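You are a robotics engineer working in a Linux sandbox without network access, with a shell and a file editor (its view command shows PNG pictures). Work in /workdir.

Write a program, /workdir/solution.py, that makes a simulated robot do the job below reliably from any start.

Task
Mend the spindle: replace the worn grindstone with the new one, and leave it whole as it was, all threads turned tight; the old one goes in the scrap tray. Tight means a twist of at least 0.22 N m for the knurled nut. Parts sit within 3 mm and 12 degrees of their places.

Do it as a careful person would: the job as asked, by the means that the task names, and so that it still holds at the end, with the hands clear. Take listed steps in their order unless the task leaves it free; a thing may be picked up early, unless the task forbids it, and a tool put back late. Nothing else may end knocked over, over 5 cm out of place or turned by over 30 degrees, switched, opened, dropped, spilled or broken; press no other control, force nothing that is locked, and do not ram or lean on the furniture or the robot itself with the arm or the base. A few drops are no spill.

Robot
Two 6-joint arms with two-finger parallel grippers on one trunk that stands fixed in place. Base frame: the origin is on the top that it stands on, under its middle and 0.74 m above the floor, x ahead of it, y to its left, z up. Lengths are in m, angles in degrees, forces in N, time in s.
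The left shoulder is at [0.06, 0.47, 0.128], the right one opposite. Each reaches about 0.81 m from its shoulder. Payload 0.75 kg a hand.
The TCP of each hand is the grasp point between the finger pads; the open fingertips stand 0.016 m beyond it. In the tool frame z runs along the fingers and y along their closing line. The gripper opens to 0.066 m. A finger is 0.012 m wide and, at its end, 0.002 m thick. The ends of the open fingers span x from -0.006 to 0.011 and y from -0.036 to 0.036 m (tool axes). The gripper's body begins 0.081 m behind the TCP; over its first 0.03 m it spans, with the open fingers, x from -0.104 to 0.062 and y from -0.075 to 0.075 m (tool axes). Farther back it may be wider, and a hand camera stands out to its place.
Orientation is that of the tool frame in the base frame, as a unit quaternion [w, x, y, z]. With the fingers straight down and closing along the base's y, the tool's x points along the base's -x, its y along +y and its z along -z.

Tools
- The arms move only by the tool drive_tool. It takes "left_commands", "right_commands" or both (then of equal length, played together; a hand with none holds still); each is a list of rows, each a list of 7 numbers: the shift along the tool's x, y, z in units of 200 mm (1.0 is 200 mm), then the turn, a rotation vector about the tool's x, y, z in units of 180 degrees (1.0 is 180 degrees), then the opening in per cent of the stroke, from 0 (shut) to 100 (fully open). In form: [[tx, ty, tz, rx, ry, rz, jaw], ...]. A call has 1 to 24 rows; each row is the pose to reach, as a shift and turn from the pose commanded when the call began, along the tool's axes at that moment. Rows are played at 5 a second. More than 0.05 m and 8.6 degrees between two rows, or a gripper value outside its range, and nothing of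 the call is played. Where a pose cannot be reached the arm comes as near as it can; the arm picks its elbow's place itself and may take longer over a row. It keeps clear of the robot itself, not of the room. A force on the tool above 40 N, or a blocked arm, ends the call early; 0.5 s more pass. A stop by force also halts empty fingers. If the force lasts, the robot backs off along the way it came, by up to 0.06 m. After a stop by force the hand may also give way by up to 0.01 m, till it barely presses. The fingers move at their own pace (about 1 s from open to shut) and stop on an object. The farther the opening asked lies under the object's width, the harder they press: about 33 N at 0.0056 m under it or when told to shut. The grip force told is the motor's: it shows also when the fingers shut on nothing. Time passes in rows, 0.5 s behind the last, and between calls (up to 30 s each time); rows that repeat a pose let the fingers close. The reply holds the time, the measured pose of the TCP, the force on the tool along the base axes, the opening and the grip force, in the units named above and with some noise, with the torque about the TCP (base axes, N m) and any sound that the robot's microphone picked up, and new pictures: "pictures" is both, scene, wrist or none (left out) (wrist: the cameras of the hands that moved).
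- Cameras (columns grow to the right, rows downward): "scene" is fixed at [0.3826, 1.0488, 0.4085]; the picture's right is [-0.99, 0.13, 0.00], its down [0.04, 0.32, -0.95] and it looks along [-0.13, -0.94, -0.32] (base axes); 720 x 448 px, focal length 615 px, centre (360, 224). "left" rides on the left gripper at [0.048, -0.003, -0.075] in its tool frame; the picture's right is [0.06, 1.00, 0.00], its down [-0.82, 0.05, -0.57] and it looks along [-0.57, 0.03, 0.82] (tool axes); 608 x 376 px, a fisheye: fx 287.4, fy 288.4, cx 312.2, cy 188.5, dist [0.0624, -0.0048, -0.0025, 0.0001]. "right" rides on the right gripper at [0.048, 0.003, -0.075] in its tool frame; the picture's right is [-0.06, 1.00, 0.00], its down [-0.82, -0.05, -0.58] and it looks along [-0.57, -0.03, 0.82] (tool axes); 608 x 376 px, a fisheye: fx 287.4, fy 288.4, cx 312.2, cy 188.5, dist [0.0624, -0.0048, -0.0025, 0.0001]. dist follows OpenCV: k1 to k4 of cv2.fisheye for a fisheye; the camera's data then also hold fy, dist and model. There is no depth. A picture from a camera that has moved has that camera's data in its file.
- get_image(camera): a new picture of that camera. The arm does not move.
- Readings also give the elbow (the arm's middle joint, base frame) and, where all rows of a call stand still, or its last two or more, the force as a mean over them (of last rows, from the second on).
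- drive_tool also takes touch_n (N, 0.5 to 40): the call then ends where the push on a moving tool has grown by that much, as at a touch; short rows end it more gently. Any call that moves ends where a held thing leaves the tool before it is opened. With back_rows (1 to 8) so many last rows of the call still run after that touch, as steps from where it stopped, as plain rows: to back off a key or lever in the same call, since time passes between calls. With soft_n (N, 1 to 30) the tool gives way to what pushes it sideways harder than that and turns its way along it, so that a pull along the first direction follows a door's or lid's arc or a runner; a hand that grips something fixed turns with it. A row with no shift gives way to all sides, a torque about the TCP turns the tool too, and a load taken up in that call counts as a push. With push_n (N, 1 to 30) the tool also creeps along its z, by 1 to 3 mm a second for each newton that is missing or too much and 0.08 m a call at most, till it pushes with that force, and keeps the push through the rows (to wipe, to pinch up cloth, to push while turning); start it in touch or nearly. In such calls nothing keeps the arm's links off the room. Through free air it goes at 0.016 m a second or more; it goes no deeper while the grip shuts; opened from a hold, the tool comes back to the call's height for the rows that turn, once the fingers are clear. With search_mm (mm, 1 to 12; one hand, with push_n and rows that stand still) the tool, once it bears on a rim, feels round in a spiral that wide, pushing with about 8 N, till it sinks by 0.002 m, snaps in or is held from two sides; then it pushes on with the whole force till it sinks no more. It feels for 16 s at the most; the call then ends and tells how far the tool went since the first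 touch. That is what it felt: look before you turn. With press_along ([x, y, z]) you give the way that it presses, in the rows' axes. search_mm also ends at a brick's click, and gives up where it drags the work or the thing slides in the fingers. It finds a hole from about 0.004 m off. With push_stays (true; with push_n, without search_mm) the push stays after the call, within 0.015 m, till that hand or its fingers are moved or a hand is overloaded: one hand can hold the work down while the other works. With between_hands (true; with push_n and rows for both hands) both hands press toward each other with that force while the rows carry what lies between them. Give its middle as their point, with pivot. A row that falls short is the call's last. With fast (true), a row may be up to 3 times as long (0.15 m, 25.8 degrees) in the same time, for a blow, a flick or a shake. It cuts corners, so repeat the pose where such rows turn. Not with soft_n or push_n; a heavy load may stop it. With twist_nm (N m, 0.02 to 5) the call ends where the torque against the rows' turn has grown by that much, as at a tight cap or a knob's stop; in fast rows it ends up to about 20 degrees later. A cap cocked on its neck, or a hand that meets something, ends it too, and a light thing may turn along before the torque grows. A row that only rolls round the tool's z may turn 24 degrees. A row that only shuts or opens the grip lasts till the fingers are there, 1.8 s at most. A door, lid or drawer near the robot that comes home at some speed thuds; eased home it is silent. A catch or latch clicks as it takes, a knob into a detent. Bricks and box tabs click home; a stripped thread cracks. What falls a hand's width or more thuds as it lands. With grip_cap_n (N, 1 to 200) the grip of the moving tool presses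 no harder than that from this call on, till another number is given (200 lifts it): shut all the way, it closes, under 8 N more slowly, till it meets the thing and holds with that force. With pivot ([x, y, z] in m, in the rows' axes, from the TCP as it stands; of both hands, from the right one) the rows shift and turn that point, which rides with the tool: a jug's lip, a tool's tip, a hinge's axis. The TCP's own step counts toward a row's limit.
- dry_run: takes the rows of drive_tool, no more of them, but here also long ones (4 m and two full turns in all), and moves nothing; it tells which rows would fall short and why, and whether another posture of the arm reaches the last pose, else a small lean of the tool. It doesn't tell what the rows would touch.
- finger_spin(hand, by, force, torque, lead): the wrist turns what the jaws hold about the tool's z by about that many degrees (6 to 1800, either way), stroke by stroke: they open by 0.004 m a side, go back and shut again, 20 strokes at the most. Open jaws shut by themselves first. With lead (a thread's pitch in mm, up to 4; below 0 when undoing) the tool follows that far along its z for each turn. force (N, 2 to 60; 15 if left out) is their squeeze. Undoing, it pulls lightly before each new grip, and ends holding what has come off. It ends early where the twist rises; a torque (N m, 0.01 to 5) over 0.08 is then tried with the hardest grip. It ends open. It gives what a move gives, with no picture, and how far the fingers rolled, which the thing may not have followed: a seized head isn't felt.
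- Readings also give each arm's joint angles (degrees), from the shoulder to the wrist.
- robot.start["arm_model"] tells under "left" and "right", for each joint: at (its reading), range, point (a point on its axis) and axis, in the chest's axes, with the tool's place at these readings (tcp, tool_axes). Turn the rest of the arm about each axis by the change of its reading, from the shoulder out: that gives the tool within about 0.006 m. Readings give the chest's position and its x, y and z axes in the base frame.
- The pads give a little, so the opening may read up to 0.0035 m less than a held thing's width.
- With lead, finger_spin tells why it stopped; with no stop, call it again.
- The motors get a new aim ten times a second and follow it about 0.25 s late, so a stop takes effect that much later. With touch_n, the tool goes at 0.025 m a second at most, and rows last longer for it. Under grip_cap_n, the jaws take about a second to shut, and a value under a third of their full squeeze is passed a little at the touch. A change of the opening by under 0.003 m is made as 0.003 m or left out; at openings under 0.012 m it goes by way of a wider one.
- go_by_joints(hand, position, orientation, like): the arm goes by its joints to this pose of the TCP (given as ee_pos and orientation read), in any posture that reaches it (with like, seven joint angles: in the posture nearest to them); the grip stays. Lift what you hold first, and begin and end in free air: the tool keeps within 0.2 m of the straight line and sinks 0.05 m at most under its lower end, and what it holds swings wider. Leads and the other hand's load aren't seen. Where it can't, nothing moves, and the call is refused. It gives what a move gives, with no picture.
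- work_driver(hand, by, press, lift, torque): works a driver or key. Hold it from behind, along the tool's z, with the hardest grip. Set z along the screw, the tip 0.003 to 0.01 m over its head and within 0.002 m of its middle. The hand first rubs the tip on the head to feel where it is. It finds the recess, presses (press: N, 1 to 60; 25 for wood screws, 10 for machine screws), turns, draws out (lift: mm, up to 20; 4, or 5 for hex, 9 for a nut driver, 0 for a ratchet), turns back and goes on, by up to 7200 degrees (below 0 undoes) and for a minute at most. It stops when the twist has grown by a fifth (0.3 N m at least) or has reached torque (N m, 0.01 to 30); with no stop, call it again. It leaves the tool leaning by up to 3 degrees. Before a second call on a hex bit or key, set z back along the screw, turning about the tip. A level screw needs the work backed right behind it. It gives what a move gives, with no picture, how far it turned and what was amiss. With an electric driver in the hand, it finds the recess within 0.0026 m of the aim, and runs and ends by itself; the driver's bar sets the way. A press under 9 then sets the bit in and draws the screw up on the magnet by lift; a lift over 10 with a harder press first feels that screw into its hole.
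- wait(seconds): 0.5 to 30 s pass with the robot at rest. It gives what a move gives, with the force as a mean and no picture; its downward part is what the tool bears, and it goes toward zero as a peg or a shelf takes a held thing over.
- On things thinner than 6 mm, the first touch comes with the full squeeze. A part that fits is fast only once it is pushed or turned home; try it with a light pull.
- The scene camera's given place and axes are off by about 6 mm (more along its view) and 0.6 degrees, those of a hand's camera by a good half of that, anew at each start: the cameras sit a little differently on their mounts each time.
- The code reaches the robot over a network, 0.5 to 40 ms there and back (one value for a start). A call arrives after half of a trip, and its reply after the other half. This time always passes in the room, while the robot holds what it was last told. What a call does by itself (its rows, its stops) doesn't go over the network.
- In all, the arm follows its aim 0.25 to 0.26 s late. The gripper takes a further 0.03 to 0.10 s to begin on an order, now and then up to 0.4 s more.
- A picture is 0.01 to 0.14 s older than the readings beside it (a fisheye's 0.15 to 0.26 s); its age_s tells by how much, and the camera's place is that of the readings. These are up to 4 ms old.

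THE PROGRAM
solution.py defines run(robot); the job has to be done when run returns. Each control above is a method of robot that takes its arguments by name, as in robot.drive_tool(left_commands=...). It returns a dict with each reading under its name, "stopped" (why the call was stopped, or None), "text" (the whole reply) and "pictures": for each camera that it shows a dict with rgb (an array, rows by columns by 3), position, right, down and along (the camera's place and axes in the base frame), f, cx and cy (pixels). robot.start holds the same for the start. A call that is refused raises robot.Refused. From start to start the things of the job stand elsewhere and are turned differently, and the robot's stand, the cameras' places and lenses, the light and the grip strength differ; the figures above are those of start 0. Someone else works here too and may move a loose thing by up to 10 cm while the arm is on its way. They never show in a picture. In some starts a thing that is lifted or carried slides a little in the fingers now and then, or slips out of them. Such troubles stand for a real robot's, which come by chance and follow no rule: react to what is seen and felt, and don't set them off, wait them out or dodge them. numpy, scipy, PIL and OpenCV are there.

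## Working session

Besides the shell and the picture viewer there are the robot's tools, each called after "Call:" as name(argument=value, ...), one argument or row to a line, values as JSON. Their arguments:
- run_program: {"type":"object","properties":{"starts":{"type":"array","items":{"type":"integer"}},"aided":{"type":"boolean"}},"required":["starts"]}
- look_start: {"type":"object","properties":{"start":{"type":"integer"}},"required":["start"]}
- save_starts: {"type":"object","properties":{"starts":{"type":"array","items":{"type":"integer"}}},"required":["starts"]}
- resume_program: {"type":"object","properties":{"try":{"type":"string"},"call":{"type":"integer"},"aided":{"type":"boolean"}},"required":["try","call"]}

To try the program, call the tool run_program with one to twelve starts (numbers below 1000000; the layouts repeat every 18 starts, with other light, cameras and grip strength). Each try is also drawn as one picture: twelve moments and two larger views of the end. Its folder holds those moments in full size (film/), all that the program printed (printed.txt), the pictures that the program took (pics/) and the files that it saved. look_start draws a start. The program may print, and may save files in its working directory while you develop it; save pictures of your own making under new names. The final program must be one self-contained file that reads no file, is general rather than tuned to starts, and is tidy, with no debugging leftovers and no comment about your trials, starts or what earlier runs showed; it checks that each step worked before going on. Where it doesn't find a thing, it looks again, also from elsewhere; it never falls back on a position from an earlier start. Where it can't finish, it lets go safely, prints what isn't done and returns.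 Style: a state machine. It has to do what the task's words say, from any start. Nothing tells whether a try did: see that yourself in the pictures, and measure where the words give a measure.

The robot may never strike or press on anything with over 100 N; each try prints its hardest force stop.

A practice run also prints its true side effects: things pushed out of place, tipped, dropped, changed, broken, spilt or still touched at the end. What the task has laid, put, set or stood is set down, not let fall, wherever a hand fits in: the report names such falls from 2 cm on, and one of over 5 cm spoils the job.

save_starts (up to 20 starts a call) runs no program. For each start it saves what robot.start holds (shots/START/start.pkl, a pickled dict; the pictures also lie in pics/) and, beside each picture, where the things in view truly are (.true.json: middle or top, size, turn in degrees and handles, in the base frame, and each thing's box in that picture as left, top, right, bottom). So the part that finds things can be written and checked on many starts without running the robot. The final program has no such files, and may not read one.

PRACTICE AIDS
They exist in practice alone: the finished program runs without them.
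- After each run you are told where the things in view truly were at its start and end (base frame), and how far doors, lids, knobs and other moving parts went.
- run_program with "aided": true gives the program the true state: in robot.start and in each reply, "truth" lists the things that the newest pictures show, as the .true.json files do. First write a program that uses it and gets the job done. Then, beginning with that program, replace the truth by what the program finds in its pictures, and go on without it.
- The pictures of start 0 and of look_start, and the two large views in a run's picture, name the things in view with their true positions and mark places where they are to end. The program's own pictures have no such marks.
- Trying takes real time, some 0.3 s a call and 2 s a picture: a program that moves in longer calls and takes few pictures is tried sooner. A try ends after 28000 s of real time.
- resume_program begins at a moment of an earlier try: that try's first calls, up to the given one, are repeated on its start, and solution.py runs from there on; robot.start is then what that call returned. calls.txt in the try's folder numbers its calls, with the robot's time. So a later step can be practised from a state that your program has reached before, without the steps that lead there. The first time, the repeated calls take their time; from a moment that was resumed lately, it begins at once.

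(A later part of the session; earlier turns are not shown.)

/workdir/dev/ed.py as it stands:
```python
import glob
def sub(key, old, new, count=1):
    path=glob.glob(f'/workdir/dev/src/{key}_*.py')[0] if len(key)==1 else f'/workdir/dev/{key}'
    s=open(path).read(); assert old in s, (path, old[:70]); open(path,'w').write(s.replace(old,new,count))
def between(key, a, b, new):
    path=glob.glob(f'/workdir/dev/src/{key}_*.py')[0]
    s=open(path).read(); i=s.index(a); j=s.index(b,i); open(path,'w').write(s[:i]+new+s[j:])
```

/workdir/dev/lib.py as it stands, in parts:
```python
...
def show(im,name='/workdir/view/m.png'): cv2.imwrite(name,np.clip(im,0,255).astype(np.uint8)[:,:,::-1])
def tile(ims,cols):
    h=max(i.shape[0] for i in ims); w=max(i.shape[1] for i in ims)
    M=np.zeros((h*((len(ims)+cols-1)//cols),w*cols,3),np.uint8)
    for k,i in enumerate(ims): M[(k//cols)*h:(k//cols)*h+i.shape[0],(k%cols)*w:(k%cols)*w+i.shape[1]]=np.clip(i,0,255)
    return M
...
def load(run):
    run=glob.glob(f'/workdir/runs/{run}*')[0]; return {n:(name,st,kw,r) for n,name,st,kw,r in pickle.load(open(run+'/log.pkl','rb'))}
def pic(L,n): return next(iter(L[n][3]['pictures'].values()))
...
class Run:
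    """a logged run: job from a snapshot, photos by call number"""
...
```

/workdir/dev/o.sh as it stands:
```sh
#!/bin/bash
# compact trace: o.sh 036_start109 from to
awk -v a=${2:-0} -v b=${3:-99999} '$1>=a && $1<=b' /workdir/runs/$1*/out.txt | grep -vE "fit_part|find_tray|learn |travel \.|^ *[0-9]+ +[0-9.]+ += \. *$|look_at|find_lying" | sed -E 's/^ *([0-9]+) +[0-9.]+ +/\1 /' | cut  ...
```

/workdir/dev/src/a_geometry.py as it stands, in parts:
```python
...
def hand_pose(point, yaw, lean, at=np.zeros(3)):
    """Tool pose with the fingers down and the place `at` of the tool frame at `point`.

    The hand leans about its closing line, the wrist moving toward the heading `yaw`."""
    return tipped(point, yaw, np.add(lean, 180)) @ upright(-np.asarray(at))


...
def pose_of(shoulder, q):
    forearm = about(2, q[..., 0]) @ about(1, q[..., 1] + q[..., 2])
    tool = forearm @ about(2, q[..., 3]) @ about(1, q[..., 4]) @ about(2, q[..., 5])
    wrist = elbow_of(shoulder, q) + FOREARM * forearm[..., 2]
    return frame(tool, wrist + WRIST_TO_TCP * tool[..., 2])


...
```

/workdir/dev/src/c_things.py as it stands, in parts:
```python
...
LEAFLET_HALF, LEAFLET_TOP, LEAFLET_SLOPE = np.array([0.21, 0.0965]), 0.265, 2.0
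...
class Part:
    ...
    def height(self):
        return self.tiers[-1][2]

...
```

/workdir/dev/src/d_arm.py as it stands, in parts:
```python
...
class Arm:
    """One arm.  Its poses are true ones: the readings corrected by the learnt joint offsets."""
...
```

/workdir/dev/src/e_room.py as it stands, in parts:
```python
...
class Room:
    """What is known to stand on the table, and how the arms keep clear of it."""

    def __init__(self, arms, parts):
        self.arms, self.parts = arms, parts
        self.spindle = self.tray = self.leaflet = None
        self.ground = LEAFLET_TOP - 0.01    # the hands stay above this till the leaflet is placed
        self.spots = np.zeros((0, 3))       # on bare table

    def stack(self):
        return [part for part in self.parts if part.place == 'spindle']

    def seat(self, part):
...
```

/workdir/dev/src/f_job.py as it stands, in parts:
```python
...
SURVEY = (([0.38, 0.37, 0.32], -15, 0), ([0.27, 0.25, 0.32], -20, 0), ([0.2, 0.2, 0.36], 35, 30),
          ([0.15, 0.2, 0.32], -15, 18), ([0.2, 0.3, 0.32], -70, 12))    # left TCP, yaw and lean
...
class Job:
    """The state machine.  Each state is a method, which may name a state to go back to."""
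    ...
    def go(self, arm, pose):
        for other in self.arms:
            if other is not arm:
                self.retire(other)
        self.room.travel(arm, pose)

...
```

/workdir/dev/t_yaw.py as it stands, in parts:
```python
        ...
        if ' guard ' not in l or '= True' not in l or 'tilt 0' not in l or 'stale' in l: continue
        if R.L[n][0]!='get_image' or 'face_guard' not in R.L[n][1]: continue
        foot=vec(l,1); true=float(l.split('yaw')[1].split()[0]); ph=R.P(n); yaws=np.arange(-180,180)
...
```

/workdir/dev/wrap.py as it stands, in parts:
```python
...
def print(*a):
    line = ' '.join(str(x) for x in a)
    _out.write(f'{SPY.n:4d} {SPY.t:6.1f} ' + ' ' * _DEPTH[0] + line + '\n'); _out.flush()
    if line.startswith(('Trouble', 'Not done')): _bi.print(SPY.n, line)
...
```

Call:
run_program(
  starts=[174,175,176,177,178,179,180,181,182,183,184,185],
  aided=true,
)

```text
start 174: the program ran to its end; ended at 530 s after 413 calls; force stops 0; side effects: none; picture: runs/044_start174/film.png
truly, at the start (base frame, m): new grindstone middle [0.115, 0.068, 0.013], turned -106.0 degrees; clamp flange middle [0.247, 0.177, 0.093], turned -135.0 degrees; knurled nut middle [0.247, 0.177, 0.107], turned -135.0 degrees; wheel guard middle [0.248, 0.177, 0.08], turned -135.0 degrees; worn grindstone middle [0.247, 0.177, 0.074], turned -135.0 degrees; scrap tray top [0.453, 0.396, 0.004], turned -135.0 degrees; scrap tray middle [0.453, 0.396, 0.011], turned -135.0 degrees; leaflet middle [0.46, 0.069, 0.133], turned -116.0 degrees
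truly, at the end (base frame, m): new grindstone middle [0.247, 0.176, 0.074], turned -176.0 degrees; clamp flange middle [0.247, 0.177, 0.093], turned 44.0 degrees; knurled nut middle [0.323, 0.04, 0.017], turned -49.0 degrees; wheel guard middle [0.239, 0.359, 0.068], turned -135.0 degrees; worn grindstone middle [0.453, 0.399, 0.017], turned -67.0 degrees; scrap tray top [0.453, 0.396, 0.004], turned -135.0 degrees; scrap tray middle [0.453, 0.396, 0.011], turned -135.0 degrees; leaflet middle [0.46, 0.069, 0.133], turned -116.0 degrees
209 INJECT worn stone
211 Trouble while trying to put the worn stone in the scrap tray: injected drop
397 INJECT nut
399 Trouble while trying to start the nut on its thread: injected drop
411 Trouble while trying to start the nut on its thread: no pose within reach is clear of the things around
411 Trouble while trying to start the nut on its thread: no pose within reach is clear of the things around
411 Trouble while trying to start the nut on its thread: no pose within reach is clear of the things around
411 Trouble while trying to start the nut on its thread: no pose within reach is clear of the things around
411 Trouble while trying to start the nut on its thread: no pose within reach is clear of the things around
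411 Not done: start the nut on its thread; run the nut down; tighten the nut; fit the guard; check that all is in place
calls 413 t 530.3 real 919 from 17:40:37 cpu 67

start 175: the program ran to its end; ended at 3 s after 2 calls; force stops 0; side effects: none; picture: runs/044_start175/film.png
truly, at the start (base frame, m): new grindstone middle [0.198, 0.14, 0.013], turned 20.0 degrees; clamp flange middle [0.177, -0.035, 0.093], turned 135.0 degrees; knurled nut middle [0.177, -0.035, 0.107], turned 135.0 degrees; wheel guard middle [0.177, -0.036, 0.08], turned 135.0 degrees; worn grindstone middle [0.177, -0.035, 0.074], turned 135.0 degrees; scrap tray top [0.396, -0.24, 0.004], turned 135.0 degrees; scrap tray middle [0.396, -0.24, 0.011], turned 135.0 degrees; leaflet middle [-0.107, -0.167, 0.133], turned 139.0 degrees
truly, at the end (base frame, m): new grindstone middle [0.198, 0.14, 0.013], turned 20.0 degrees; clamp flange middle [0.177, -0.035, 0.093], turned 135.0 degrees; knurled nut middle [0.177, -0.035, 0.107], turned 135.0 degrees; wheel guard middle [0.177, -0.036, 0.08], turned 135.0 degrees; worn grindstone middle [0.177, -0.035, 0.074], turned 135.0 degrees; scrap tray top [0.396, -0.24, 0.004], turned 135.0 degrees; scrap tray middle [0.396, -0.24, 0.011], turned 135.0 degrees
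2 Trouble while trying to find the spindle, the tray and the new stone: the left arm finds no free way
2 Trouble while trying to find the spindle, the tray and the new stone: the left arm finds no free way
2 Trouble while trying to find the spindle, the tray and the new stone: the left arm finds no free way
2 Trouble while trying to find the spindle, the tray and the new stone: the left arm finds no free way
2 Trouble while trying to find the spindle, the tray and the new stone: the left arm finds no free way
2 Trouble while trying to find the spindle, the tray and the new stone: the left arm finds no free way
2 Not done: find the spindle, the tray and the new stone; measure where they stand; take off the guard; unscrew the nut; take off the flange; put the worn stone in the scrap tray; fit the new stone; fit the flange; start the nut on its thread; run the nut down; tighten the nut; fit the guard; check that all is in place
2 Trouble: the left arm finds no free way
calls 2 t 3.4 real 5 from 17:39:56 cpu 3

start 176: the program ran to its end; ended at 883 s after 705 calls; force stops 0; side effects: none; picture: runs/044_start176/film.png
truly, at the start (base frame, m): new grindstone middle [0.108, -0.063, 0.013], turned -173.0 degrees; clamp flange middle [0.247, 0.177, 0.093], turned -135.0 degrees; wheel guard middle [0.248, 0.177, 0.08], turned -135.0 degrees; worn grindstone middle [0.247, 0.177, 0.074], turned -135.0 degrees; scrap tray top [0.453, 0.396, 0.004], turned -135.0 degrees; scrap tray middle [0.453, 0.396, 0.011], turned -135.0 degrees
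truly, at the end (base frame, m): new grindstone middle [0.248, 0.177, 0.074], turned -98.0 degrees; clamp flange middle [0.248, 0.177, 0.093], turned 29.0 degrees; wheel guard middle [0.248, 0.177, 0.08], turned -137.0 degrees; worn grindstone middle [0.452, 0.395, 0.017], turned -84.0 degrees; scrap tray top [0.453, 0.396, 0.004], turned -135.0 degrees; scrap tray middle [0.453, 0.396, 0.011], turned -135.0 degrees
162 INJECT nut
163 Trouble while trying to unscrew the nut: injected drop
217 INJECT flange
218 Trouble while trying to take off the flange: injected drop
321 Trouble while trying to fit the new stone: the right arm did not get there: stopped in row 4 (right hand): the held thing left the tool; the commanded pose is now the measured one
391 Trouble while trying to fit the new stone: the left arm did not get there: stopped in row 5 (left hand): the held thing left the tool; the commanded pose is now the measured one
510 INJECT cocked
624 Trouble while trying to tighten the nut: the nut took only 0.25 N m
calls 705 t 882.5 real 1483 from 17:40:34 cpu 114

start 177: the program ran to its end; ended at 1081 s after 784 calls; force stops 0; side effects: none; picture: runs/044_start177/film.png
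truly, at the start (base frame, m): new grindstone middle [0.091, 0.278, 0.013], turned -117.0 degrees; clamp flange middle [0.15, 0.1, 0.093], turned 90.0 degrees; knurled nut middle [0.15, 0.1, 0.107], turned 90.0 degrees; wheel guard middle [0.15, 0.1, 0.08], turned 90.0 degrees; worn grindstone middle [0.15, 0.1, 0.074], turned 90.0 degrees; scrap tray top [0.16, -0.2, 0.004], turned 90.0 degrees; scrap tray middle [0.16, -0.2, 0.011], turned 90.0 degrees
truly, at the end (base frame, m): new grindstone middle [0.15, 0.1, 0.074], turned -132.0 degrees; clamp flange middle [0.15, 0.1, 0.093], turned 92.0 degrees; knurled nut middle [0.15, 0.1, 0.107], turned -158.0 degrees; wheel guard middle [0.15, 0.1, 0.08], turned 92.0 degrees; worn grindstone middle [0.156, -0.197, 0.017], turned 150.0 degrees; scrap tray top [0.16, -0.198, 0.004], turned 90.0 degrees; scrap tray middle [0.16, -0.198, 0.011], turned 90.0 degrees
197 INJECT nut
199 Trouble while trying to unscrew the nut: injected drop
486 INJECT cocked
504 Trouble while trying to start the nut on its thread: the left arm did not get there: stopped in row 1 (left hand): the held thing left the tool; the commanded pose is now the measured one
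650 INJECT guard
652 Trouble while trying to fit the guard: injected drop
calls 784 t 1080.6 real 1807 from 17:39:29 cpu 111

start 178: the program ran to its end; ended at 1190 s after 852 calls; force stops 0; side effects: none; picture: runs/044_start178/film.png
truly, at the start (base frame, m): new grindstone middle [0.069, 0.082, 0.013], turned 17.0 degrees; clamp flange middle [0.247, 0.177, 0.093], turned -135.0 degrees; wheel guard middle [0.248, 0.177, 0.08], turned -135.0 degrees; worn grindstone middle [0.247, 0.177, 0.074], turned -135.0 degrees; scrap tray top [0.453, 0.396, 0.004], turned -135.0 degrees; scrap tray middle [0.453, 0.396, 0.011], turned -135.0 degrees; leaflet middle [0.453, 0.085, 0.133], turned -128.0 degrees
truly, at the end (base frame, m): new grindstone middle [0.248, 0.177, 0.074], turned -45.0 degrees; clamp flange middle [0.247, 0.177, 0.093], turned -158.0 degrees; knurled nut middle [0.247, 0.177, 0.107], turned 115.0 degrees; wheel guard middle [0.387, 0.201, 0.04], turned -35.0 degrees; worn grindstone middle [0.45, 0.396, 0.017], turned -75.0 degrees; scrap tray top [0.453, 0.396, 0.004], turned -135.0 degrees; scrap tray middle [0.453, 0.396, 0.011], turned -135.0 degrees; leaflet middle [0.455, 0.084, 0.133], turned -128.0 degrees
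513 INJECT nut
515 Trouble while trying to start the nut on its thread: injected drop
655 Trouble while trying to start the nut on its thread: the left arm did not get there: out of reach
776 Trouble while trying to tighten the nut: the nut took only 0.35 N m
832 INJECT guard
834 Trouble while trying to fit the guard: injected drop
851 Trouble while trying to fit the guard: no pose within reach is clear of the things around
851 Trouble while trying to fit the guard: no pose within reach is clear of the things around
851 Trouble while trying to fit the guard: no pose within reach is clear of the things around
851 Trouble while trying to fit the guard: no pose within reach is clear of the things around
851 Trouble while trying to fit the guard: no pose within reach is clear of the things around
851 Not done: fit the guard; check that all is in place
calls 852 t 1190.3 real 1954 from 17:39:57 cpu 249

start 179: the program ran to its end; ended at 284 s after 106 calls; force stops 0; side effects: none; picture: runs/044_start179/film.png
truly, at the start (base frame, m): new grindstone middle [0.073, 0.101, 0.013], turned -167.0 degrees; clamp flange middle [0.248, -0.106, 0.093], turned 135.0 degrees; wheel guard middle [0.247, -0.106, 0.08], turned 135.0 degrees; worn grindstone middle [0.248, -0.106, 0.074], turned 135.0 degrees; scrap tray top [0.481, -0.301, 0.004], turned 127.0 degrees; leaflet middle [0.174, -0.282, 0.133], turned 149.0 degrees; scrap tray middle [0.481, -0.301, 0.011], turned 127.0 degrees
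truly, at the end (base frame, m): new grindstone middle [0.073, 0.101, 0.013], turned -167.0 degrees; clamp flange middle [0.248, -0.106, 0.093], turned 135.0 degrees; knurled nut middle [0.248, -0.106, 0.107], turned 135.0 degrees; wheel guard middle [0.33, -0.216, 0.037], turned 126.0 degrees; worn grindstone middle [0.248, -0.106, 0.074], turned 135.0 degrees; scrap tray top [0.481, -0.301, 0.004], turned 127.0 degrees; leaflet middle [0.166, -0.295, 0.133], turned 143.0 degrees; scrap tray middle [0.481, -0.301, 0.011], turned 127.0 degrees
45 INJECT guard
47 Trouble while trying to take off the guard: injected drop
94 Trouble while trying to take off the guard: the guard is not to be seen
104 Trouble while trying to take off the guard: no pose within reach is clear of the things around
104 Trouble while trying to take off the guard: no pose within reach is clear of the things around
104 Trouble while trying to take off the guard: no pose within reach is clear of the things around
104 Trouble while trying to take off the guard: no pose within reach is clear of the things around
104 Not done: take off the guard; unscrew the nut; take off the flange; put the worn stone in the scrap tray; fit the new stone; fit the flange; start the nut on its thread; run the nut down; tighten the nut; fit the guard; check that all is in place
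calls 106 t 284.2 real 535 from 17:40:01 cpu 128

start 180: the program ran to its end; ended at 819 s after 679 calls; force stops 0; side effects: none; picture: runs/044_start180/film.png
truly, at the start (base frame, m): new grindstone middle [0.165, 0.057, 0.013], turned 56.0 degrees; clamp flange middle [0.247, 0.177, 0.093], turned -135.0 degrees; wheel guard middle [0.248, 0.177, 0.08], turned -135.0 degrees; worn grindstone middle [0.247, 0.177, 0.074], turned -135.0 degrees; scrap tray top [0.453, 0.396, 0.004], turned -135.0 degrees; scrap tray middle [0.453, 0.396, 0.011], turned -135.0 degrees; leaflet middle [0.398, 0.029, 0.133], turned -136.0 degrees
truly, at the end (base frame, m): new grindstone middle [0.248, 0.176, 0.074], turned 102.0 degrees; wheel guard middle [0.248, 0.177, 0.08], turned -133.0 degrees; worn grindstone middle [0.454, 0.397, 0.017], turned -95.0 degrees; scrap tray top [0.453, 0.396, 0.004], turned -135.0 degrees; scrap tray middle [0.453, 0.396, 0.011], turned -135.0 degrees
254 INJECT new stone
255 Trouble while trying to fit the new stone: injected drop
457 Trouble while trying to tighten the nut: the nut took only 0.27 N m
473 Trouble while trying to tighten the nut: the nut took only 0.30 N m
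506 INJECT guard
508 Trouble while trying to fit the guard: injected drop
calls 679 t 819.0 real 1409 from 17:39:26 cpu 97

start 181: the program ran to its end; ended at 627 s after 416 calls; force stops 0; side effects: none; picture: runs/044_start181/film.png
truly, at the start (base frame, m): new grindstone middle [0.23, 0.049, 0.013], turned -135.0 degrees; clamp flange middle [0.177, 0.177, 0.093], turned -135.0 degrees; wheel guard middle [0.177, 0.177, 0.08], turned -135.0 degrees; worn grindstone middle [0.177, 0.177, 0.074], turned -135.0 degrees; scrap tray top [0.382, 0.396, 0.004], turned -135.0 degrees; scrap tray middle [0.382, 0.396, 0.011], turned -135.0 degrees; leaflet middle [0.289, -0.129, 0.133], turned -140.0 degrees
truly, at the end (base frame, m): new grindstone middle [0.177, 0.177, 0.074], turned -75.0 degrees; clamp flange middle [0.256, 0.185, 0.031], turned 95.0 degrees; knurled nut middle [0.313, 0.156, 0.007], turned -125.0 degrees; wheel guard middle [0.176, 0.361, 0.068], turned -155.0 degrees; worn grindstone middle [0.383, 0.397, 0.017], turned -86.0 degrees; scrap tray top [0.382, 0.396, 0.004], turned -135.0 degrees; scrap tray middle [0.382, 0.396, 0.011], turned -135.0 degrees; leaflet middle [0.289, -0.129, 0.133], turned -140.0 degrees
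296 INJECT flange
297 Trouble while trying to fit the flange: injected drop
321 Trouble while trying to fit the flange: the left arm did not get there: stopped in row 22 (left hand): the held thing left the tool; the commanded pose is now the measured one
365 Trouble while trying to fit the flange: the left arm did not get there: out of reach
414 Trouble while trying to fit the flange: no pose within reach is clear of the things around
414 Trouble while trying to fit the flange: no pose within reach is clear of the things around
414 Trouble while trying to fit the flange: no pose within reach is clear of the things around
414 Not done: fit the flange; start the nut on its thread; run the nut down; tighten the nut; fit the guard; check that all is in place
calls 416 t 627.1 real 1062 from 17:40:35 cpu 141

start 182: the program ran to its end; ended at 1019 s after 815 calls; force stops 0; side effects: none; picture: runs/044_start182/film.png
truly, at the start (base frame, m): new grindstone middle [0.192, 0.027, 0.013], turned 18.0 degrees; clamp flange middle [0.247, 0.177, 0.093], turned -135.0 degrees; wheel guard middle [0.248, 0.177, 0.08], turned -135.0 degrees; worn grindstone middle [0.247, 0.177, 0.074], turned -135.0 degrees; scrap tray top [0.453, 0.396, 0.004], turned -135.0 degrees; scrap tray middle [0.453, 0.396, 0.011], turned -135.0 degrees
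truly, at the end (base frame, m): new grindstone middle [0.248, 0.177, 0.074], turned -30.0 degrees; clamp flange middle [0.248, 0.177, 0.093], turned 165.0 degrees; wheel guard middle [0.248, 0.177, 0.08], turned -131.0 degrees; worn grindstone middle [0.453, 0.398, 0.017], turned -88.0 degrees; scrap tray top [0.454, 0.396, 0.004], turned -135.0 degrees; scrap tray middle [0.454, 0.396, 0.011], turned -135.0 degrees
212 Trouble while trying to put the worn stone in the scrap tray: the left arm did not get there: stopped in row 7 (left hand): the held thing left the tool; the commanded pose is now the measured one
329 INJECT flange
331 Trouble while trying to fit the flange: injected drop
469 INJECT cocked
612 INJECT guard
614 Trouble while trying to fit the guard: injected drop
698 Trouble while trying to fit the guard: the left arm did not get there: stopped in row 4 (left hand): the held thing left the tool; the commanded pose is now the measured one
calls 815 t 1019.3 real 1694 from 17:39:54 cpu 122

start 183: the program ran to its end; ended at 1106 s after 810 calls; force stops 0; side effects: none; picture: runs/044_start183/film.png
truly, at the start (base frame, m): new grindstone middle [0.183, 0.276, 0.013], turned -14.0 degrees; clamp flange middle [0.15, 0.0, 0.093], turned 90.0 degrees; knurled nut middle [0.15, 0.0, 0.107], turned 90.0 degrees; wheel guard middle [0.15, 0.0, 0.08], turned 90.0 degrees; worn grindstone middle [0.15, 0.0, 0.074], turned 90.0 degrees; scrap tray top [0.16, -0.3, 0.004], turned 90.0 degrees; scrap tray middle [0.16, -0.3, 0.011], turned 90.0 degrees
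truly, at the end (base frame, m): new grindstone middle [0.15, 0.0, 0.074], turned 25.0 degrees; clamp flange middle [0.15, 0.0, 0.093], turned 93.0 degrees; knurled nut middle [0.15, 0.0, 0.107], turned 165.0 degrees; wheel guard middle [0.15, 0.0, 0.08], turned 90.0 degrees; worn grindstone middle [0.158, -0.299, 0.017], turned -72.0 degrees; scrap tray top [0.16, -0.3, 0.004], turned 90.0 degrees; scrap tray middle [0.16, -0.3, 0.011], turned 90.0 degrees
49 INJECT guard
50 Trouble while trying to take off the guard: injected drop
76 Trouble while trying to take off the guard: cannot reshape array of size 0 into shape (0,newaxis,2)
131 Trouble while trying to take off the guard: the guard does not come to stand
146 Trouble while trying to take off the guard: the guard does not come to stand
531 INJECT nut
533 Trouble while trying to start the nut on its thread: injected drop
696 Trouble while trying to tighten the nut: the nut took only 0.33 N m
714 Trouble while trying to tighten the nut: the nut took only 0.33 N m
calls 810 t 1105.8 real 1808 from 17:40:32 cpu 133

start 184: the program ran to its end; ended at 404 s after 211 calls; force stops 0; side effects: wh guard on the floor; picture: runs/044_start184/film.png
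truly, at the start (base frame, m): new grindstone middle [0.169, 0.275, 0.013], turned -93.0 degrees; clamp flange middle [0.15, 0.1, 0.093], turned 90.0 degrees; wheel guard middle [0.15, 0.1, 0.08], turned 90.0 degrees; worn grindstone middle [0.15, 0.1, 0.074], turned 90.0 degrees; scrap tray top [0.16, -0.2, 0.004], turned 90.0 degrees; scrap tray middle [0.16, -0.2, 0.011], turned 90.0 degrees
truly, at the end (base frame, m): new grindstone middle [0.169, 0.275, 0.013], turned -93.0 degrees; clamp flange middle [0.15, 0.1, 0.093], turned 90.0 degrees; knurled nut middle [0.15, 0.1, 0.107], turned 90.0 degrees; worn grindstone middle [0.15, 0.1, 0.074], turned 90.0 degrees; scrap tray top [0.16, -0.2, 0.004], turned 90.0 degrees; scrap tray middle [0.16, -0.2, 0.011], turned 90.0 degrees
42 INJECT guard
43 Trouble while trying to take off the guard: injected drop
77 Trouble while trying to take off the guard: the guard is not to be seen
111 Trouble while trying to take off the guard: the guard is not to be seen
144 Trouble while trying to take off the guard: the guard is not to be seen
177 Trouble while trying to take off the guard: the guard is not to be seen
210 Trouble while trying to take off the guard: the guard is not to be seen
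210 Not done: take off the guard; unscrew the nut; take off the flange; put the worn stone in the scrap tray; fit the new stone; fit the flange; start the nut on its thread; run the nut down; tighten the nut; fit the guard; check that all is in place
calls 211 t 403.5 real 788 from 17:39:29 cpu 129

start 185: the program ran to its end; ended at 912 s after 753 calls; force stops 0; side effects: none; picture: runs/044_start185/film.png
truly, at the start (base frame, m): new grindstone middle [0.115, 0.082, 0.013], turned 161.0 degrees; clamp flange middle [0.247, 0.177, 0.093], turned -135.0 degrees; wheel guard middle [0.248, 0.177, 0.08], turned -135.0 degrees; worn grindstone middle [0.247, 0.177, 0.074], turned -135.0 degrees; scrap tray top [0.453, 0.396, 0.004], turned -135.0 degrees; scrap tray middle [0.453, 0.396, 0.011], turned -135.0 degrees
truly, at the end (base frame, m): new grindstone middle [0.248, 0.177, 0.074], turned 151.0 degrees; clamp flange middle [0.247, 0.176, 0.093], turned 175.0 degrees; wheel guard middle [0.248, 0.177, 0.08], turned -134.0 degrees; worn grindstone middle [0.453, 0.397, 0.017], turned -95.0 degrees; scrap tray top [0.455, 0.395, 0.004], turned -135.0 degrees; scrap tray middle [0.455, 0.395, 0.011], turned -135.0 degrees
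328 INJECT flange
329 Trouble while trying to fit the flange: injected drop
464 INJECT cocked
599 INJECT guard
600 Trouble while trying to fit the guard: injected drop
calls 753 t 912.4 real 1583 from 17:39:29 cpu 101
```

```bash
cd /workdir; head -12 runs/044_start175/out.txt | cut -c1-200; cd dev; python3 - <<'EOF'
from lib import *
L=load('044_start175'); st=pickle.load(open('/workdir/runs/044_start175/start.pkl','rb'))
print(st['left_ee_pos'],st['left_orientation'],st['right_ee_pos'])
for n in L:
    r=L[n][3]
    if 'left_ee_pos' in r: print(n,r['left_ee_pos'],r['left_orientation'],r['left_joint angles'],r['text'][:200] if 0 else '')
EOF
```

```text
   0    0.0 survey 
   2    3.4  travel . right (300.0,-420.0,325.0) y-0/l-0 = None miss (0.7,-1.6,0.1)
   2    3.4 Trouble while trying to find the spindle, the tray and the new stone: the left arm finds no free way
   2    3.4 recover 
   2    3.4 survey 
   2    3.4 Trouble while trying to find the spindle, the tray and the new stone: the left arm finds no free way
   2    3.4 recover 
   2    3.4 survey 
   2    3.4 Trouble while trying to find the spindle, the tray and the new stone: the left arm finds no free way
   2    3.4 recover 
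   2    3.4 survey 
   2    3.4 Trouble while trying to find the spindle, the tray and the new stone: the left arm finds no free way
[0.2865, 0.0321, 0.2642] [-0.003, 0.003, 1.0, 0.008] [0.2956, -0.1923, 0.2658]
1 [0.2865, 0.032, 0.2641] [-0.004, 0.003, 1.0, 0.007] [62.6, 36.4, 0.0, 28.0, 0.1, 116.6, 62.3] 
2 [0.2865, 0.032, 0.2641] [-0.004, 0.003, 1.0, 0.007] [62.6, 36.4, 0.0, 28.0, 0.1, 116.6, 62.3] 
```

```bash
cd /workdir/dev; python3 - <<'EOF'
from lib import *
S={}
for f in glob.glob('/workdir/shots/*/start.pkl')+glob.glob('/workdir/runs/04[1-4]_start*/start.pkl')+glob.glob('/workdir/runs/03[2]_start*/start.pkl'):
    n=int(f.split('/')[-2].split('start')[-1]); st=pickle.load(open(f,'rb')); S[n]=(st['left_ee_pos'],st['right_ee_pos'],st['left_joint angles'][3],st['right_joint angles'][3])
for n in sorted(S,key=lambda n:(n%18,n)): print(n%18,n,*S[n])
EOF
```

```text
0 0 [0.2636, 0.4046, 0.2927] [0.3006, -0.4699, 0.3252] 102.5 90.9
0 54 [0.2886, 0.3697, 0.3687] [0.3006, -0.4698, 0.3252] 77.4 90.9
0 108 [0.29, 0.373, 0.3061] [0.3006, -0.4696, 0.3255] 94.1 90.9
0 126 [0.3127, 0.3339, 0.3201] [0.3005, -0.4696, 0.3253] 84.2 90.9
0 180 [0.2593, 0.3291, 0.3667] [0.3007, -0.4695, 0.3254] 79.0 90.9
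1 1 [0.2544, 0.3634, 0.3328] [0.3009, -0.4697, 0.3252] 91.8 90.9
1 109 [0.2613, 0.3271, 0.3645] [0.3008, -0.4695, 0.3252] 79.1 90.9
1 127 [0.3724, 0.4024, 0.266] [0.3009, -0.4697, 0.3253] 90.4 90.9
1 181 [0.2618, 0.3765, 0.3635] [0.3009, -0.4697, 0.3253] 83.3 90.9
2 2 [0.3078, 0.3353, 0.3136] [0.3007, -0.4696, 0.3255] 86.8 90.9
2 110 [0.3198, 0.4323, 0.3117] [0.3005, -0.4698, 0.3249] 90.7 90.9
2 128 [0.259, 0.3978, 0.3024] [0.3006, -0.4698, 0.3253] 100.6 90.9
2 182 [0.3292, 0.4962, 0.343] [0.3006, -0.47, 0.3255] 81.1 90.9
3 3 [0.3342, 0.1126, 0.2642] [0.3133, -0.1623, 0.2656] 53.7 71.3
3 57 [0.2734, 0.0927, 0.3045] [0.3097, -0.1701, 0.2979] 47.1 65.1
3 111 [0.2703, 0.1012, 0.2906] [0.3219, -0.1456, 0.2653] 55.8 65.8
3 129 [0.267, 0.1101, 0.3056] [0.3128, -0.1635, 0.2653] 54.4 71.7
3 147 [0.325, 0.1375, 0.2647] [0.271, -0.0996, 0.2894] 63.2 55.5
3 183 [0.3154, 0.1591, 0.2648] [0.3113, -0.167, 0.3007] 70.4 63.3
4 4 [0.2892, 0.3736, 0.3721] [0.3007, -0.4692, 0.3249] 76.7 90.9
4 40 [0.3035, 0.3234, 0.3387] [0.3006, -0.4693, 0.325] 79.8 90.9
4 112 [0.3006, 0.2914, 0.3316] [0.3006, -0.4693, 0.3249] 78.7 90.9
4 130 [0.3246, 0.4363, 0.3454] [0.3007, -0.4692, 0.3251] 81.2 90.9
4 148 [0.2896, 0.3027, 0.3231] [0.3006, -0.4694, 0.3251] 84.0 90.9
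4 184 [0.3475, 0.4795, 0.3053] [0.3008, -0.4693, 0.325] 87.7 90.9
5 5 [0.3036, 0.3639, 0.3383] [0.3009, -0.4699, 0.3249] 83.3 90.9
5 23 [0.3335, 0.4427, 0.2983] [0.3009, -0.4697, 0.325] 91.7 90.9
5 113 [0.2611, 0.327, 0.3601] [0.3008, -0.4701, 0.325] 80.5 90.9
5 131 [0.28, 0.4087, 0.2932] [0.3008, -0.4699, 0.3249] 100.4 90.9
5 185 [0.2899, 0.343, 0.3444] [0.3009, -0.47, 0.3249] 82.2 90.9
6 6 [0.3127, 0.3348, 0.2661] [0.3006, -0.4701, 0.3251] 96.7 90.9
6 60 [0.3218, 0.3168, 0.266] [0.3003, -0.4702, 0.3251] 93.7 90.9
6 114 [0.3271, 0.4062, 0.3418] [0.3005, -0.4703, 0.3251] 80.8 90.9
6 132 [0.313, 0.3733, 0.3405] [0.3004, -0.4701, 0.3251] 81.8 90.9
6 150 [0.3109, 0.3728, 0.2666] [0.3004, -0.47, 0.325] 99.8 90.9
7 7 [0.3643, 0.4256, 0.3205] [0.301, -0.4696, 0.3256] 80.0 90.8
7 61 [0.2891, 0.3034, 0.3387] [0.3011, -0.4696, 0.3256] 80.1 90.8
7 115 [0.3326, 0.403, 0.2662] [0.301, -0.4697, 0.3255] 97.8 90.8
7 133 [0.3243, 0.4701, 0.2888] [0.301, -0.4696, 0.3253] 95.7 90.8
8 8 [0.2489, 0.3779, 0.3324] [0.3008, -0.4702, 0.325] 93.5 90.9
8 116 [0.2731, 0.3951, 0.3244] [0.3007, -0.4702, 0.3252] 93.3 90.9
8 134 [0.2524, 0.3761, 0.3713] [0.301, -0.4702, 0.3251] 82.3 90.9
9 9 [0.2891, 0.3457, 0.2664] [0.3005, -0.4702, 0.3252] 101.2 90.8
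9 117 [0.2819, 0.3101, 0.3344] [0.3008, -0.4698, 0.3256] 82.9 90.8
9 135 [0.3247, 0.3523, 0.3209] [0.3006, -0.47, 0.3255] 83.5 90.8
9 153 [0.3352, 0.41, 0.2666] [0.3007, -0.4698, 0.3254] 97.7 90.8
10 10 [0.3146, 0.3772, 0.2667] [0.3007, -0.4698, 0.3253] 99.5 90.9
10 64 [0.3099, 0.3252, 0.2655] [0.3008, -0.4697, 0.3253] 96.5 90.9
10 100 [0.3064, 0.4359, 0.2664] [0.3009, -0.4697, 0.3254] 103.1 90.9
10 118 [0.2937, 0.3571, 0.2663] [0.3009, -0.4698, 0.3252] 101.4 90.9
10 136 [0.2871, 0.3047, 0.3373] [0.3007, -0.4697, 0.3251] 80.9 90.9
11 11 [0.3699, 0.3831, 0.2978] [0.3007, -0.4701, 0.3252] 82.6 90.8
11 65 [0.2301, 0.3499, 0.3782] [0.3007, -0.47, 0.3253] 81.1 90.8
11 101 [0.2884, 0.3039, 0.3268] [0.3008, -0.4701, 0.3252] 83.4 90.8
11 119 [0.3674, 0.3922, 0.288] [0.3007, -0.4703, 0.3252] 86.0 90.8
11 137 [0.3445, 0.3797, 0.3212] [0.3008, -0.4702, 0.3254] 81.7 90.8
11 155 [0.2808, 0.3643, 0.3015] [0.3007, -0.4701, 0.3252] 95.9 90.8
11 173 [0.3715, 0.4385, 0.266] [0.3008, -0.4702, 0.3254] 91.7 90.8
12 12 [0.3056, 0.3453, 0.3549] [0.3009, -0.4696, 0.3251] 76.8 90.9
12 102 [0.3076, 0.3544, 0.3276] [0.3008, -0.4694, 0.3253] 84.7 90.9
12 120 [0.3422, 0.4069, 0.308] [0.301, -0.4696, 0.325] 86.7 90.9
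12 138 [0.3287, 0.3485, 0.2659] [0.301, -0.4697, 0.3251] 95.3 90.9
12 156 [0.315, 0.4504, 0.2662] [0.3009, -0.4697, 0.3251] 102.0 90.9
12 174 [0.2811, 0.3101, 0.3174] [0.3008, -0.4695, 0.3251] 87.4 90.9
13 13 [0.2823, 0.0569, 0.2646] [0.2994, -0.1862, 0.2656] 45.0 78.7
13 31 [0.2828, 0.0547, 0.2645] [0.2977, -0.1888, 0.2651] 43.7 79.5
13 103 [0.2844, 0.0458, 0.2644] [0.3347, -0.2492, 0.2657] 38.4 83.3
13 121 [0.2848, 0.0455, 0.2643] [0.3052, -0.1767, 0.2653] 38.2 76.0
13 139 [0.3374, 0.1024, 0.2643] [0.3671, -0.2744, 0.2658] 49.3 80.4
13 157 [0.2853, 0.0411, 0.2643] [0.2994, -0.1861, 0.2657] 35.5 78.7
13 175 [0.2865, 0.0321, 0.2642] [0.2956, -0.1923, 0.2658] 28.0 80.5
14 14 [0.3172, 0.4171, 0.3037] [0.3007, -0.4697, 0.3252] 92.6 90.9
14 68 [0.3305, 0.3777, 0.2893] [0.3008, -0.4696, 0.3253] 91.9 90.9
14 104 [0.346, 0.3985, 0.2955] [0.3008, -0.4699, 0.3251] 88.7 90.9
14 122 [0.3102, 0.4672, 0.3651] [0.301, -0.4698, 0.325] 78.5 90.9
14 158 [0.2904, 0.4261, 0.2988] [0.3009, -0.4697, 0.3252] 98.2 90.9
14 176 [0.2604, 0.4034, 0.3301] [0.301, -0.4698, 0.3249] 93.9 90.9
15 15 [0.3398, 0.485, 0.3417] [0.3004, -0.4698, 0.3248] 79.8 90.9
15 105 [0.3068, 0.3507, 0.3206] [0.3004, -0.4699, 0.3247] 86.5 90.9
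15 123 [0.313, 0.4392, 0.3595] [0.3003, -0.4702, 0.3249] 79.4 90.9
15 159 [0.2912, 0.4274, 0.3524] [0.3004, -0.4699, 0.3249] 84.5 90.9
15 177 [0.3451, 0.4457, 0.2952] [0.3005, -0.47, 0.3246] 90.4 90.9
16 16 [0.2602, 0.3282, 0.3596] [0.3009, -0.4694, 0.3254] 80.9 90.8
16 70 [0.3999, 0.4142, 0.2661] [0.3009, -0.4694, 0.3254] 85.1 90.8
16 106 [0.3314, 0.412, 0.2668] [0.3008, -0.4693, 0.3251] 98.3 90.8
16 124 [0.2368, 0.3449, 0.3915] [0.3009, -0.4695, 0.3255] 75.9 90.8
16 160 [0.3924, 0.4386, 0.2662] [0.3007, -0.4694, 0.3254] 87.4 90.8
16 178 [0.2789, 0.3672, 0.352] [0.301, -0.4696, 0.3253] 83.6 90.8
17 17 [0.3969, 0.4695, 0.292] [0.3755, -0.3654, 0.2957] 80.8 81.4
17 71 [0.3009, 0.4699, 0.3254] [0.2969, -0.2943, 0.349] 90.8 74.7
17 107 [0.3006, 0.4699, 0.3253] [0.2714, -0.3182, 0.336] 90.9 84.8
17 125 [0.3964, 0.4695, 0.2609] [0.3697, -0.4161, 0.2661] 88.0 91.6
17 161 [0.3965, 0.4695, 0.2599] [0.4237, -0.4202, 0.2653] 88.2 79.8
17 179 [0.397, 0.4694, 0.2832] [0.3183, -0.2703, 0.2888] 82.9 83.8
```

```bash
cd /workdir/dev; python3 - <<'EOF'
import sys; sys.path.insert(0,'/workdir/dev')
from ed import *
sub('e',"""        self.ground = LEAFLET_TOP - 0.01    # the hands stay above this till the leaflet is placed
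        self.spots = np.zeros((0, 3))       # on bare table
""","""        self.spots = np.zeros((0, 3))       # on bare table
        self.ground = min(LEAFLET_TOP - 0.01, *(arm.height() - 0.025 for arm in arms))
""")
sub('e',"""    \"\"\"What is known to stand on the table, and how the arms keep clear of it.\"\"\"
""","""    \"\"\"What is known to stand on the table, and how the arms keep clear of it.

    Till the leaflet's place is known, all below the height `ground` counts as taken.\"\"\"
""")
EOF
cat > t_start.py <<'EOF'
"""the survey's ways from all kinds of start poses, with an ideal arm"""
from lib import *
import lib
st=pickle.load(open('/workdir/runs/044_start175/start.pkl','rb'))
rng=np.random.default_rng(0); low=[9]
def drive(arm,aims,**o):
    P=pose_of(arm.shoulder,np.asarray(aims)); low[0]=min(low[0],P[:,2,3].min())
    arm.aim=np.asarray(aims)[-1]; arm.reading=dict(arm.reading); arm.reading[arm.side+'_ee_pos']=P[-1,:3,3]
    arm.reading[arm.side+'_orientation']=np.roll(Rotation.from_matrix(P[-1,:3,:3]).as_quat(),1); return False
Arm.drive=drive
class F:
    Refused=KeyError
    def __init__(s,st): s.start=st
bad=0
for k in range(150):
    s=dict(st)
    for side,sg in (('left',1),('right',-1)):
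        while True:
            p=np.array([rng.uniform(.22,.44),sg*rng.uniform(0,.5 if k%2 else .12),rng.choice([.259,.265,rng.uniform(.26,.4)])])
            sh=np.array([.06,.47*sg,.128]); w=p+[0,0,.2]-sh
            if np.linalg.norm(w)<.6055: break
        s[side+'_ee_pos']=p; s[side+'_orientation']=[0,0,1,0]
    j=Job(F(s)); low[0]=9
    try:
        for shift in (0,0.02*rng.integers(1,6)):
          for arm in j.arms:
            for (x,y,z),yaw,lean in SURVEY:
                j.go(arm,hand_pose([x+shift,(y+shift*np.sin(130*shift))*arm.sign,z],(yaw+300*shift)*arm.sign,lean))
        z0=min(s['left_ee_pos'][2],s['right_ee_pos'][2])
        if low[0]<min(z0,.29)-.004: print('dips',z0,low[0])
    except Setback as e: bad+=1; print(s['left_ee_pos'],s['right_ee_pos'],shift,(x,y,z),e)
print('bad',bad)
EOF
time python3 t_start.py | tail -20; cat slips.py | head -30
```

```text
bad 0
"""list slip-outs: where the hand was, and where the part came to lie"""
exec(open('/workdir/dev/lib.py').read())
np.set_printoptions(precision=0)
for pat in sys.argv[1:]:
    for d in sorted(glob.glob(f'/workdir/runs/{pat}*')):
        if not os.path.exists(d+'/log.pkl'): continue
        L=load(d.split('/')[-1])
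        for n,(name,st,kw,r) in L.items():
            if 'left the tool' not in str(r.get('stopped')): continue
            side='left' if 'left_commands' in kw else 'right'; k=n-1
            while side+'_width' not in L[k][3]: k-=1
            p0=np.array(L[k][3][side+'_ee_pos']); p1=np.array(r[side+'_ee_pos'])
            held=min((t for t in L[k][3].get('truth',[]) if 'centre' in t and 'tray' not in t['name']),key=lambda t:np.linalg.norm(np.r_[t['centre'][:2],t['foot_top_z'][1]]-p0),default=None)
            seq=[]
            for m in range(n,n+12):
                for t in L.get(m,[0,0,0,{}])[3].get('truth',[]):
                    if held and t['name']==held['name'] and 'centre' in t:
                        e=(tuple(int(1000*x) for x in t['centre']),t['tilt'])
                        if not seq or seq[-1]!=e: seq.append(e)
            print(d.split('/')[-1],n,held and held['name'],st[2:5],'rows',len(kw[side+'_commands']),r['stopped'][11:17],'from',p0*1e3,'to',p1*1e3,'heard',r.get('heard'),seq[:4])
real	0m21.815s
user	0m21.897s
sys	0m0.114s
```

```bash
cd /workdir/dev; python3 slips.py 032 041 043 044 | cut -c1-270
```

```text
032_start40 190 knurled nut ['travel', 'go', 'hover'] rows 21 row 18 from [157. 111. 152.] to [292. 261.  55.] heard None [((281, 221, 7), 0)]
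032_start64 231 worn grindstone ['travel', 'go', 'look_at'] rows 10 row 9  from [248. 174. 148.] to [337. 295. 218.] heard thud [((340, 272, 13), 0)]
032_start64 339 clamp flange ['travel', 'go', 'fit_on'] rows 19 row 5  from [299.  57.  43.] to [294.  69.  75.] heard None [((292, 66, 7), 0)]
032_start68 261 new grindstone ['travel', 'go', 'hover'] rows 24 row 24 from [112. -71.  46.] to [176.  55. 115.] heard thud [((172, 63, 13), 0)]
032_start68 366 knurled nut ['travel', 'go', 'fit_on'] rows 16 row 8  from [338. 281.  44.] to [302. 234. 142.] heard None [((267, 251, 22), 169)]
041_start133 511 knurled nut ['follow', 'travel', 'go'] rows 22 row 4  from [336. 282.  44.] to [328. 269.  68.] heard None [((334, 280, 7), 0)]
041_start134 1194 clamp flange ['follow', 'travel', 'go'] rows 5 row 1  from [525. 220.  44.] to [525. 221.  49.] heard None [((515, 224, 7), 0)]
041_start137 262 worn grindstone ['follow', 'move', 'take'] rows 7 row 7  from [179. 103.  82.] to [178. 102. 149.] heard None [((177, 106, 74), 0)]
041_start137 352 new grindstone ['set_fingers', 'recover', 'attempt'] rows 2 row 1  from [138. -61.  44.] to [140. -60.  46.] heard None [((135, -55, 13), 0)]
043_start147 47 wheel guard ['move', 'take', 'take_off'] rows 11 row 7  from [160.  12. 152.] to [160.  11. 213.] heard None [((150, 0, 81), 0)]
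043_start148 250 worn grindstone ['move', 'take', 'bring'] rows 7 row 7  from [160. 105.  82.] to [161. 104. 149.] heard None [((150, 100, 74), 0)]
043_start153 228 clamp flange ['move', 'take', 'take_off'] rows 5 row 5  from [151.  99. 110.] to [150. 100. 150.] heard None [((150, 100, 93), 0)]
043_start158 282 new grindstone ['move', 'take', 'bring'] rows 4 row 4  from [141. 108.  20.] to [141. 109.  48.] heard None [((136, 105, 13), 0)]
044_start176 321 new grindstone ['follow', 'move', 'take'] rows 4 row 4  from [112. -68.  22.] to [110. -70.  49.] heard None [((108, -66, 13), 0)]
044_start176 391 new grindstone ['follow', 'travel', 'go'] rows 16 row 5  from [159.  91.  46.] to [179. 103.  86.] heard None [((163, 91, 13), 0)]
044_start177 504 knurled nut ['follow', 'travel', 'go'] rows 3 row 1  from [148. 105. 155.] to [148. 105. 155.] heard None [((150, 100, 117), 0)]
044_start181 321 clamp flange ['follow', 'travel', 'go'] rows 24 row 22 from [279. 226.  48.] to [183. 175. 158.] heard None [((256, 185, 31), 104)]
044_start182 212 worn grindstone ['follow', 'move', 'take'] rows 7 row 7  from [248. 172.  82.] to [247. 172. 149.] heard None [((248, 177, 74), 0)]
044_start182 698 wheel guard ['follow', 'travel', 'go'] rows 17 row 4  from [242. 345. 164.] to [252. 309. 177.] heard None [((174, 321, 31), 80)]
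```

```bash
cd /workdir; for r in 174:395:413 178:828:852 179:40:106 181:290:416; do IFS=: read s a b <<< "$r"; echo == $s; dev/o.sh 044_start$s $a $b 170 | grep -vE "^[0-9]+ = |settle|lower|let_go|set_down|park|take |recover|bring|no pose|_on $|_off $" | head -40; done
```

```text
== 174
396 check_hold left nut = . hold (1.1,0.4,17.6) w 0.0325 tip 0.0 err(5.1,1.9,3.8) tilt 0 yaw -132.0
397 fit_on left
397 INJECT nut
399 ** stopped: None heard: thud
399 Trouble while trying to start the nut on its thread: injected drop
401 seek nut
401 put nut (249.7,180.2,110.0)@-80 = None tilt 0 to 0 mid (249.7,180.2,117.0) true (323.0,40.0,17.0) tilt 82
404 track . nut = False (249.7,180.2,110.0) err(-73.3,140.2,115.0) tilt 82 yaw -49.0
406 examine nut (334.8,41.7,21.5)
411 put nut (322.9,41.7,21.7)@14 = None tilt 81 to 17 mid (329.5,43.6,22.7) true (323.0,40.0,17.0) tilt 82
411 Not done: start the nut on its thread; run the nut down; tighten the nut; fit the guard; check that all is in place
411 leave 
== 178
831 check_hold left guard = . hold (-2.4,-1.6,133.6) w 0.025 tip 3.6 err(-8.8,-5.5,-3.5) tilt 1 yaw -137.0
832 fit_on left
832 INJECT guard
834 Trouble while trying to fit the guard: injected drop
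836 seek guard
836 put guard (235.9,177.5,12.0)@-145 = None tilt 0 to 0 mid (235.9,177.5,79.5) true (387.0,201.0,40.0) tilt 92
838 track . guard = False (235.9,177.5,12.0) err(-151.1,-23.5,28.0) tilt 92 yaw -35.0
840 examine guard (379.0,205.3,35.9)
847 examine guard (368.1,182.1,33.3)
851 put guard (408.7,231.1,37.6)@-120 = None tilt 82 to -121 mid (374.1,173.8,46.8) true (387.0,201.0,40.0) tilt 92
851 face_guard 
851 face_guard 
851 face_guard 
851 face_guard 
851 face_guard 
851 Not done: fit the guard; check that all is in place
851 leave 
== 179
44 check_hold right guard = . hold (-0.7,0.0,135.7) w 0.0246 tip 1.0 err(7.7,5.8,1.5) tilt 0 yaw 135.0
45 ** stopped: None heard: pop
45 choose_spot right spindle = (420.0,-180.0,0.0)@136 
45 INJECT guard
47 ** stopped: None heard: thud
49 seek guard
53 examine guard (340.3,-212.1,45.4)
61 examine guard (355.0,-198.0,37.4)
94 seek guard
96 examine guard (337.3,-211.0,21.0)
100 examine guard (355.9,-196.6,19.9)
104 put guard (388.4,-169.0,39.9) y-140/l-89 = None tilt 91 to -142 mid (335.1,-210.4,38.7) true (330.0,-216.0,37.0) tilt 90
104 face_guard 
104 face_guard 
104 face_guard 
104 face_guard 
104 leave 
== 181
295 check_hold left flange = . hold (3.1,-0.3,22.1) w 0.026 tip 0.0 err(4.5,2.5,3.8) tilt 0 yaw -135.0
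296 fit_on left
296 INJECT flange
297 Trouble while trying to fit the flange: injected drop
299 seek flange
299 put flange (182.6,177.9,86.0)@-70 = None tilt 0 to 0 mid (182.6,177.9,93.0) true (276.0,220.0,7.0) tilt 0
301 track . flange = False (182.6,177.9,86.0) err(-93.4,-42.1,86.0) tilt 0 yaw -133.0
303 examine flange (281.9,222.0,9.9)
307 put flange (280.7,221.8,0.6)@-91 = None tilt 1 to -112 mid (280.7,221.8,7.6) true (276.0,220.0,7.0) tilt 0
307 choose_grip flange spindle = (left, (282.0,224.0,23.6) y60/l-0) 
307 take_hold left flange (282.0,224.0,23.6) y60/l-0
309 spot . flange (280.7,221.8,0.6) 0.12 = True (281.4,222.6,2.1) err(5.4,2.6,2.1) tilt 0 yaw -133.0
313 spot . flange (281.4,222.6,2.1) 0.03 = True (281.5,222.4,1.8) err(5.5,2.4,1.8) tilt 0 yaw -133.0
319 check_hold left flange = . hold (3.2,0.0,20.2) w 0.0255 tip 0.0 err(4.9,2.6,3.7) tilt 0 yaw -133.0
320 fit_on left
321 ** stopped: stopped in row 22 (left hand): the held thing left the tool; the commanded pose is now the measured one heard: None
321 Trouble while trying to fit the flange: the left arm did not get there: stopped in row 22 (left hand): the held thing left the tool; the commanded pose is now the mea
323 seek flange
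323 put flange (182.6,177.9,86.0)@60 = None tilt 0 to 0 mid (182.6,177.9,93.0) true (256.0,185.0,31.0) tilt 104
325 track . flange = False (182.6,177.9,86.0) err(-73.4,-7.1,81.0) tilt 104 yaw 95.0
329 examine flange (259.8,190.4,11.4)
335 examine flange (154.3,199.5,14.3)
348 examine flange (373.0,339.0,6.4)
356 examine flange (326.5,387.9,20.5)
362 examine flange (153.8,512.0,20.8)
365 Trouble while trying to fit the flange: the left arm did not get there: out of reach
365 seek flange
365 put flange (182.6,177.9,86.0)@60 = None tilt 0 to 0 mid (182.6,177.9,93.0) true (256.0,185.0,31.0) tilt 104
367 track . flange = False (182.6,177.9,86.0) err(-73.4,-7.1,81.0) tilt 104 yaw 95.0
369 examine flange (264.5,187.8,27.2)
381 examine flange (145.0,206.2,9.5)
394 examine flange (329.6,390.0,18.8)
400 examine flange (154.3,548.4,14.1)
408 examine flange (-9.4,-83.8,24.0)
414 put flange (3.2,-49.6,20.2) y-87/l-67 = None tilt 113 to -96 mid (2.5,-56.0,17.5) true (256.0,185.0,31.0) tilt 104
414 Not done: fit the flange; start the nut on its thread; run the nut down; tighten the nut; fit the guard; check that all is in place
414 leave 
```

```bash
cd /workdir/dev; grep -B12 -A3 "cannot reshape" ../runs/044_start183/out.txt | cut -c1-200 | tail -18; python3 - <<'EOF'
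from lib import *
ims=[]
for run,ns in (('044_start174',(406,411)),('044_start178',(840,851)),('044_start179',(96,104)),('044_start181',(329,369))):
    R=Run(run)
    for n in ns:
        while R.L[n][0]!='get_image': n-=1
        im=pic(R.L,n)['rgb'].copy(); cv2.putText(im,f'{run[-3:]} {n}',(5,20),0,.7,(255,255,0),2); ims.append(im)
show(tile(ims,2))
EOF
```

```text
  60  116.6    find_lying [..] guard (199.6,13.4,12.0) 0.05 = [..] [t101 (157.3,2.4,56.4) q0.76 w125] [t80 (263.4,34.3,37.0) q0.66 w102] [t80 (263.4,34.4,37.1) q0.66 w101]
  60  116.6    put guard (157.3,2.3,59.3) y12/l-79 = None tilt 101 to 16 mid (220.9,20.6,46.0) true (220.0,20.0,47.0) tilt 104
  60  116.6   = True 
  60  116.6  take guard table
  60  116.6   face_guard 
  60  116.6   choose_grip guard table = (left, (285.2,39.0,36.4) y17/l41) 
  60  116.6   take_hold left guard (285.2,39.0,36.4) y17/l41
  62  140.8    travel . left (310.7,45.9,91.5) y17/l41 = None miss (0.6,-2.0,0.4)
  63  140.8    track . guard = True (158.2,1.6,64.0) tilt 103 to 15 mid (221.7,18.8,48.5) true (220.0,20.0,47.0) tilt 104
  66  143.9    settle left (286.0,36.1,61.8) y16/l43 = None miss (0.3,0.4,-0.1) 0.3deg
  67  143.9    track . guard = True (157.8,2.9,62.1) tilt 103 to 15 mid (221.3,19.9,46.8) true (220.0,20.0,47.0) tilt 104
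  74  149.4    lower left (285.7,37.1,35.2) y15/l43 5 = False miss (-0.0,-0.7,0.0) F [0.3, -1.3, 2.9]
  76  150.9 Trouble while trying to take off the guard: cannot reshape array of size 0 into shape (0,newaxis,2)
  76  150.9 recover 
  77  153.8 guard_off 
  77  153.8  take guard tableTraceback (most recent call last):
  File "<stdin>", line 4, in <module>
  File "/workdir/dev/lib.py", line 43, in __init__
    s.dir=glob.glob(f'/workdir/runs/{run}*')[0]; s.L=load(run); s.job=s.snap(snap); s.name=run
                                                                      ~~~~~~^^^^^^
  File "/workdir/dev/lib.py", line 49, in snap
    job=U(open(fs[0],'rb')).load(); st=pickle.load(open(s.dir+'/start.pkl','rb'))
AttributeError: Can't get attribute 'Refused' on <module '__main__' from '<stdin>'>
```

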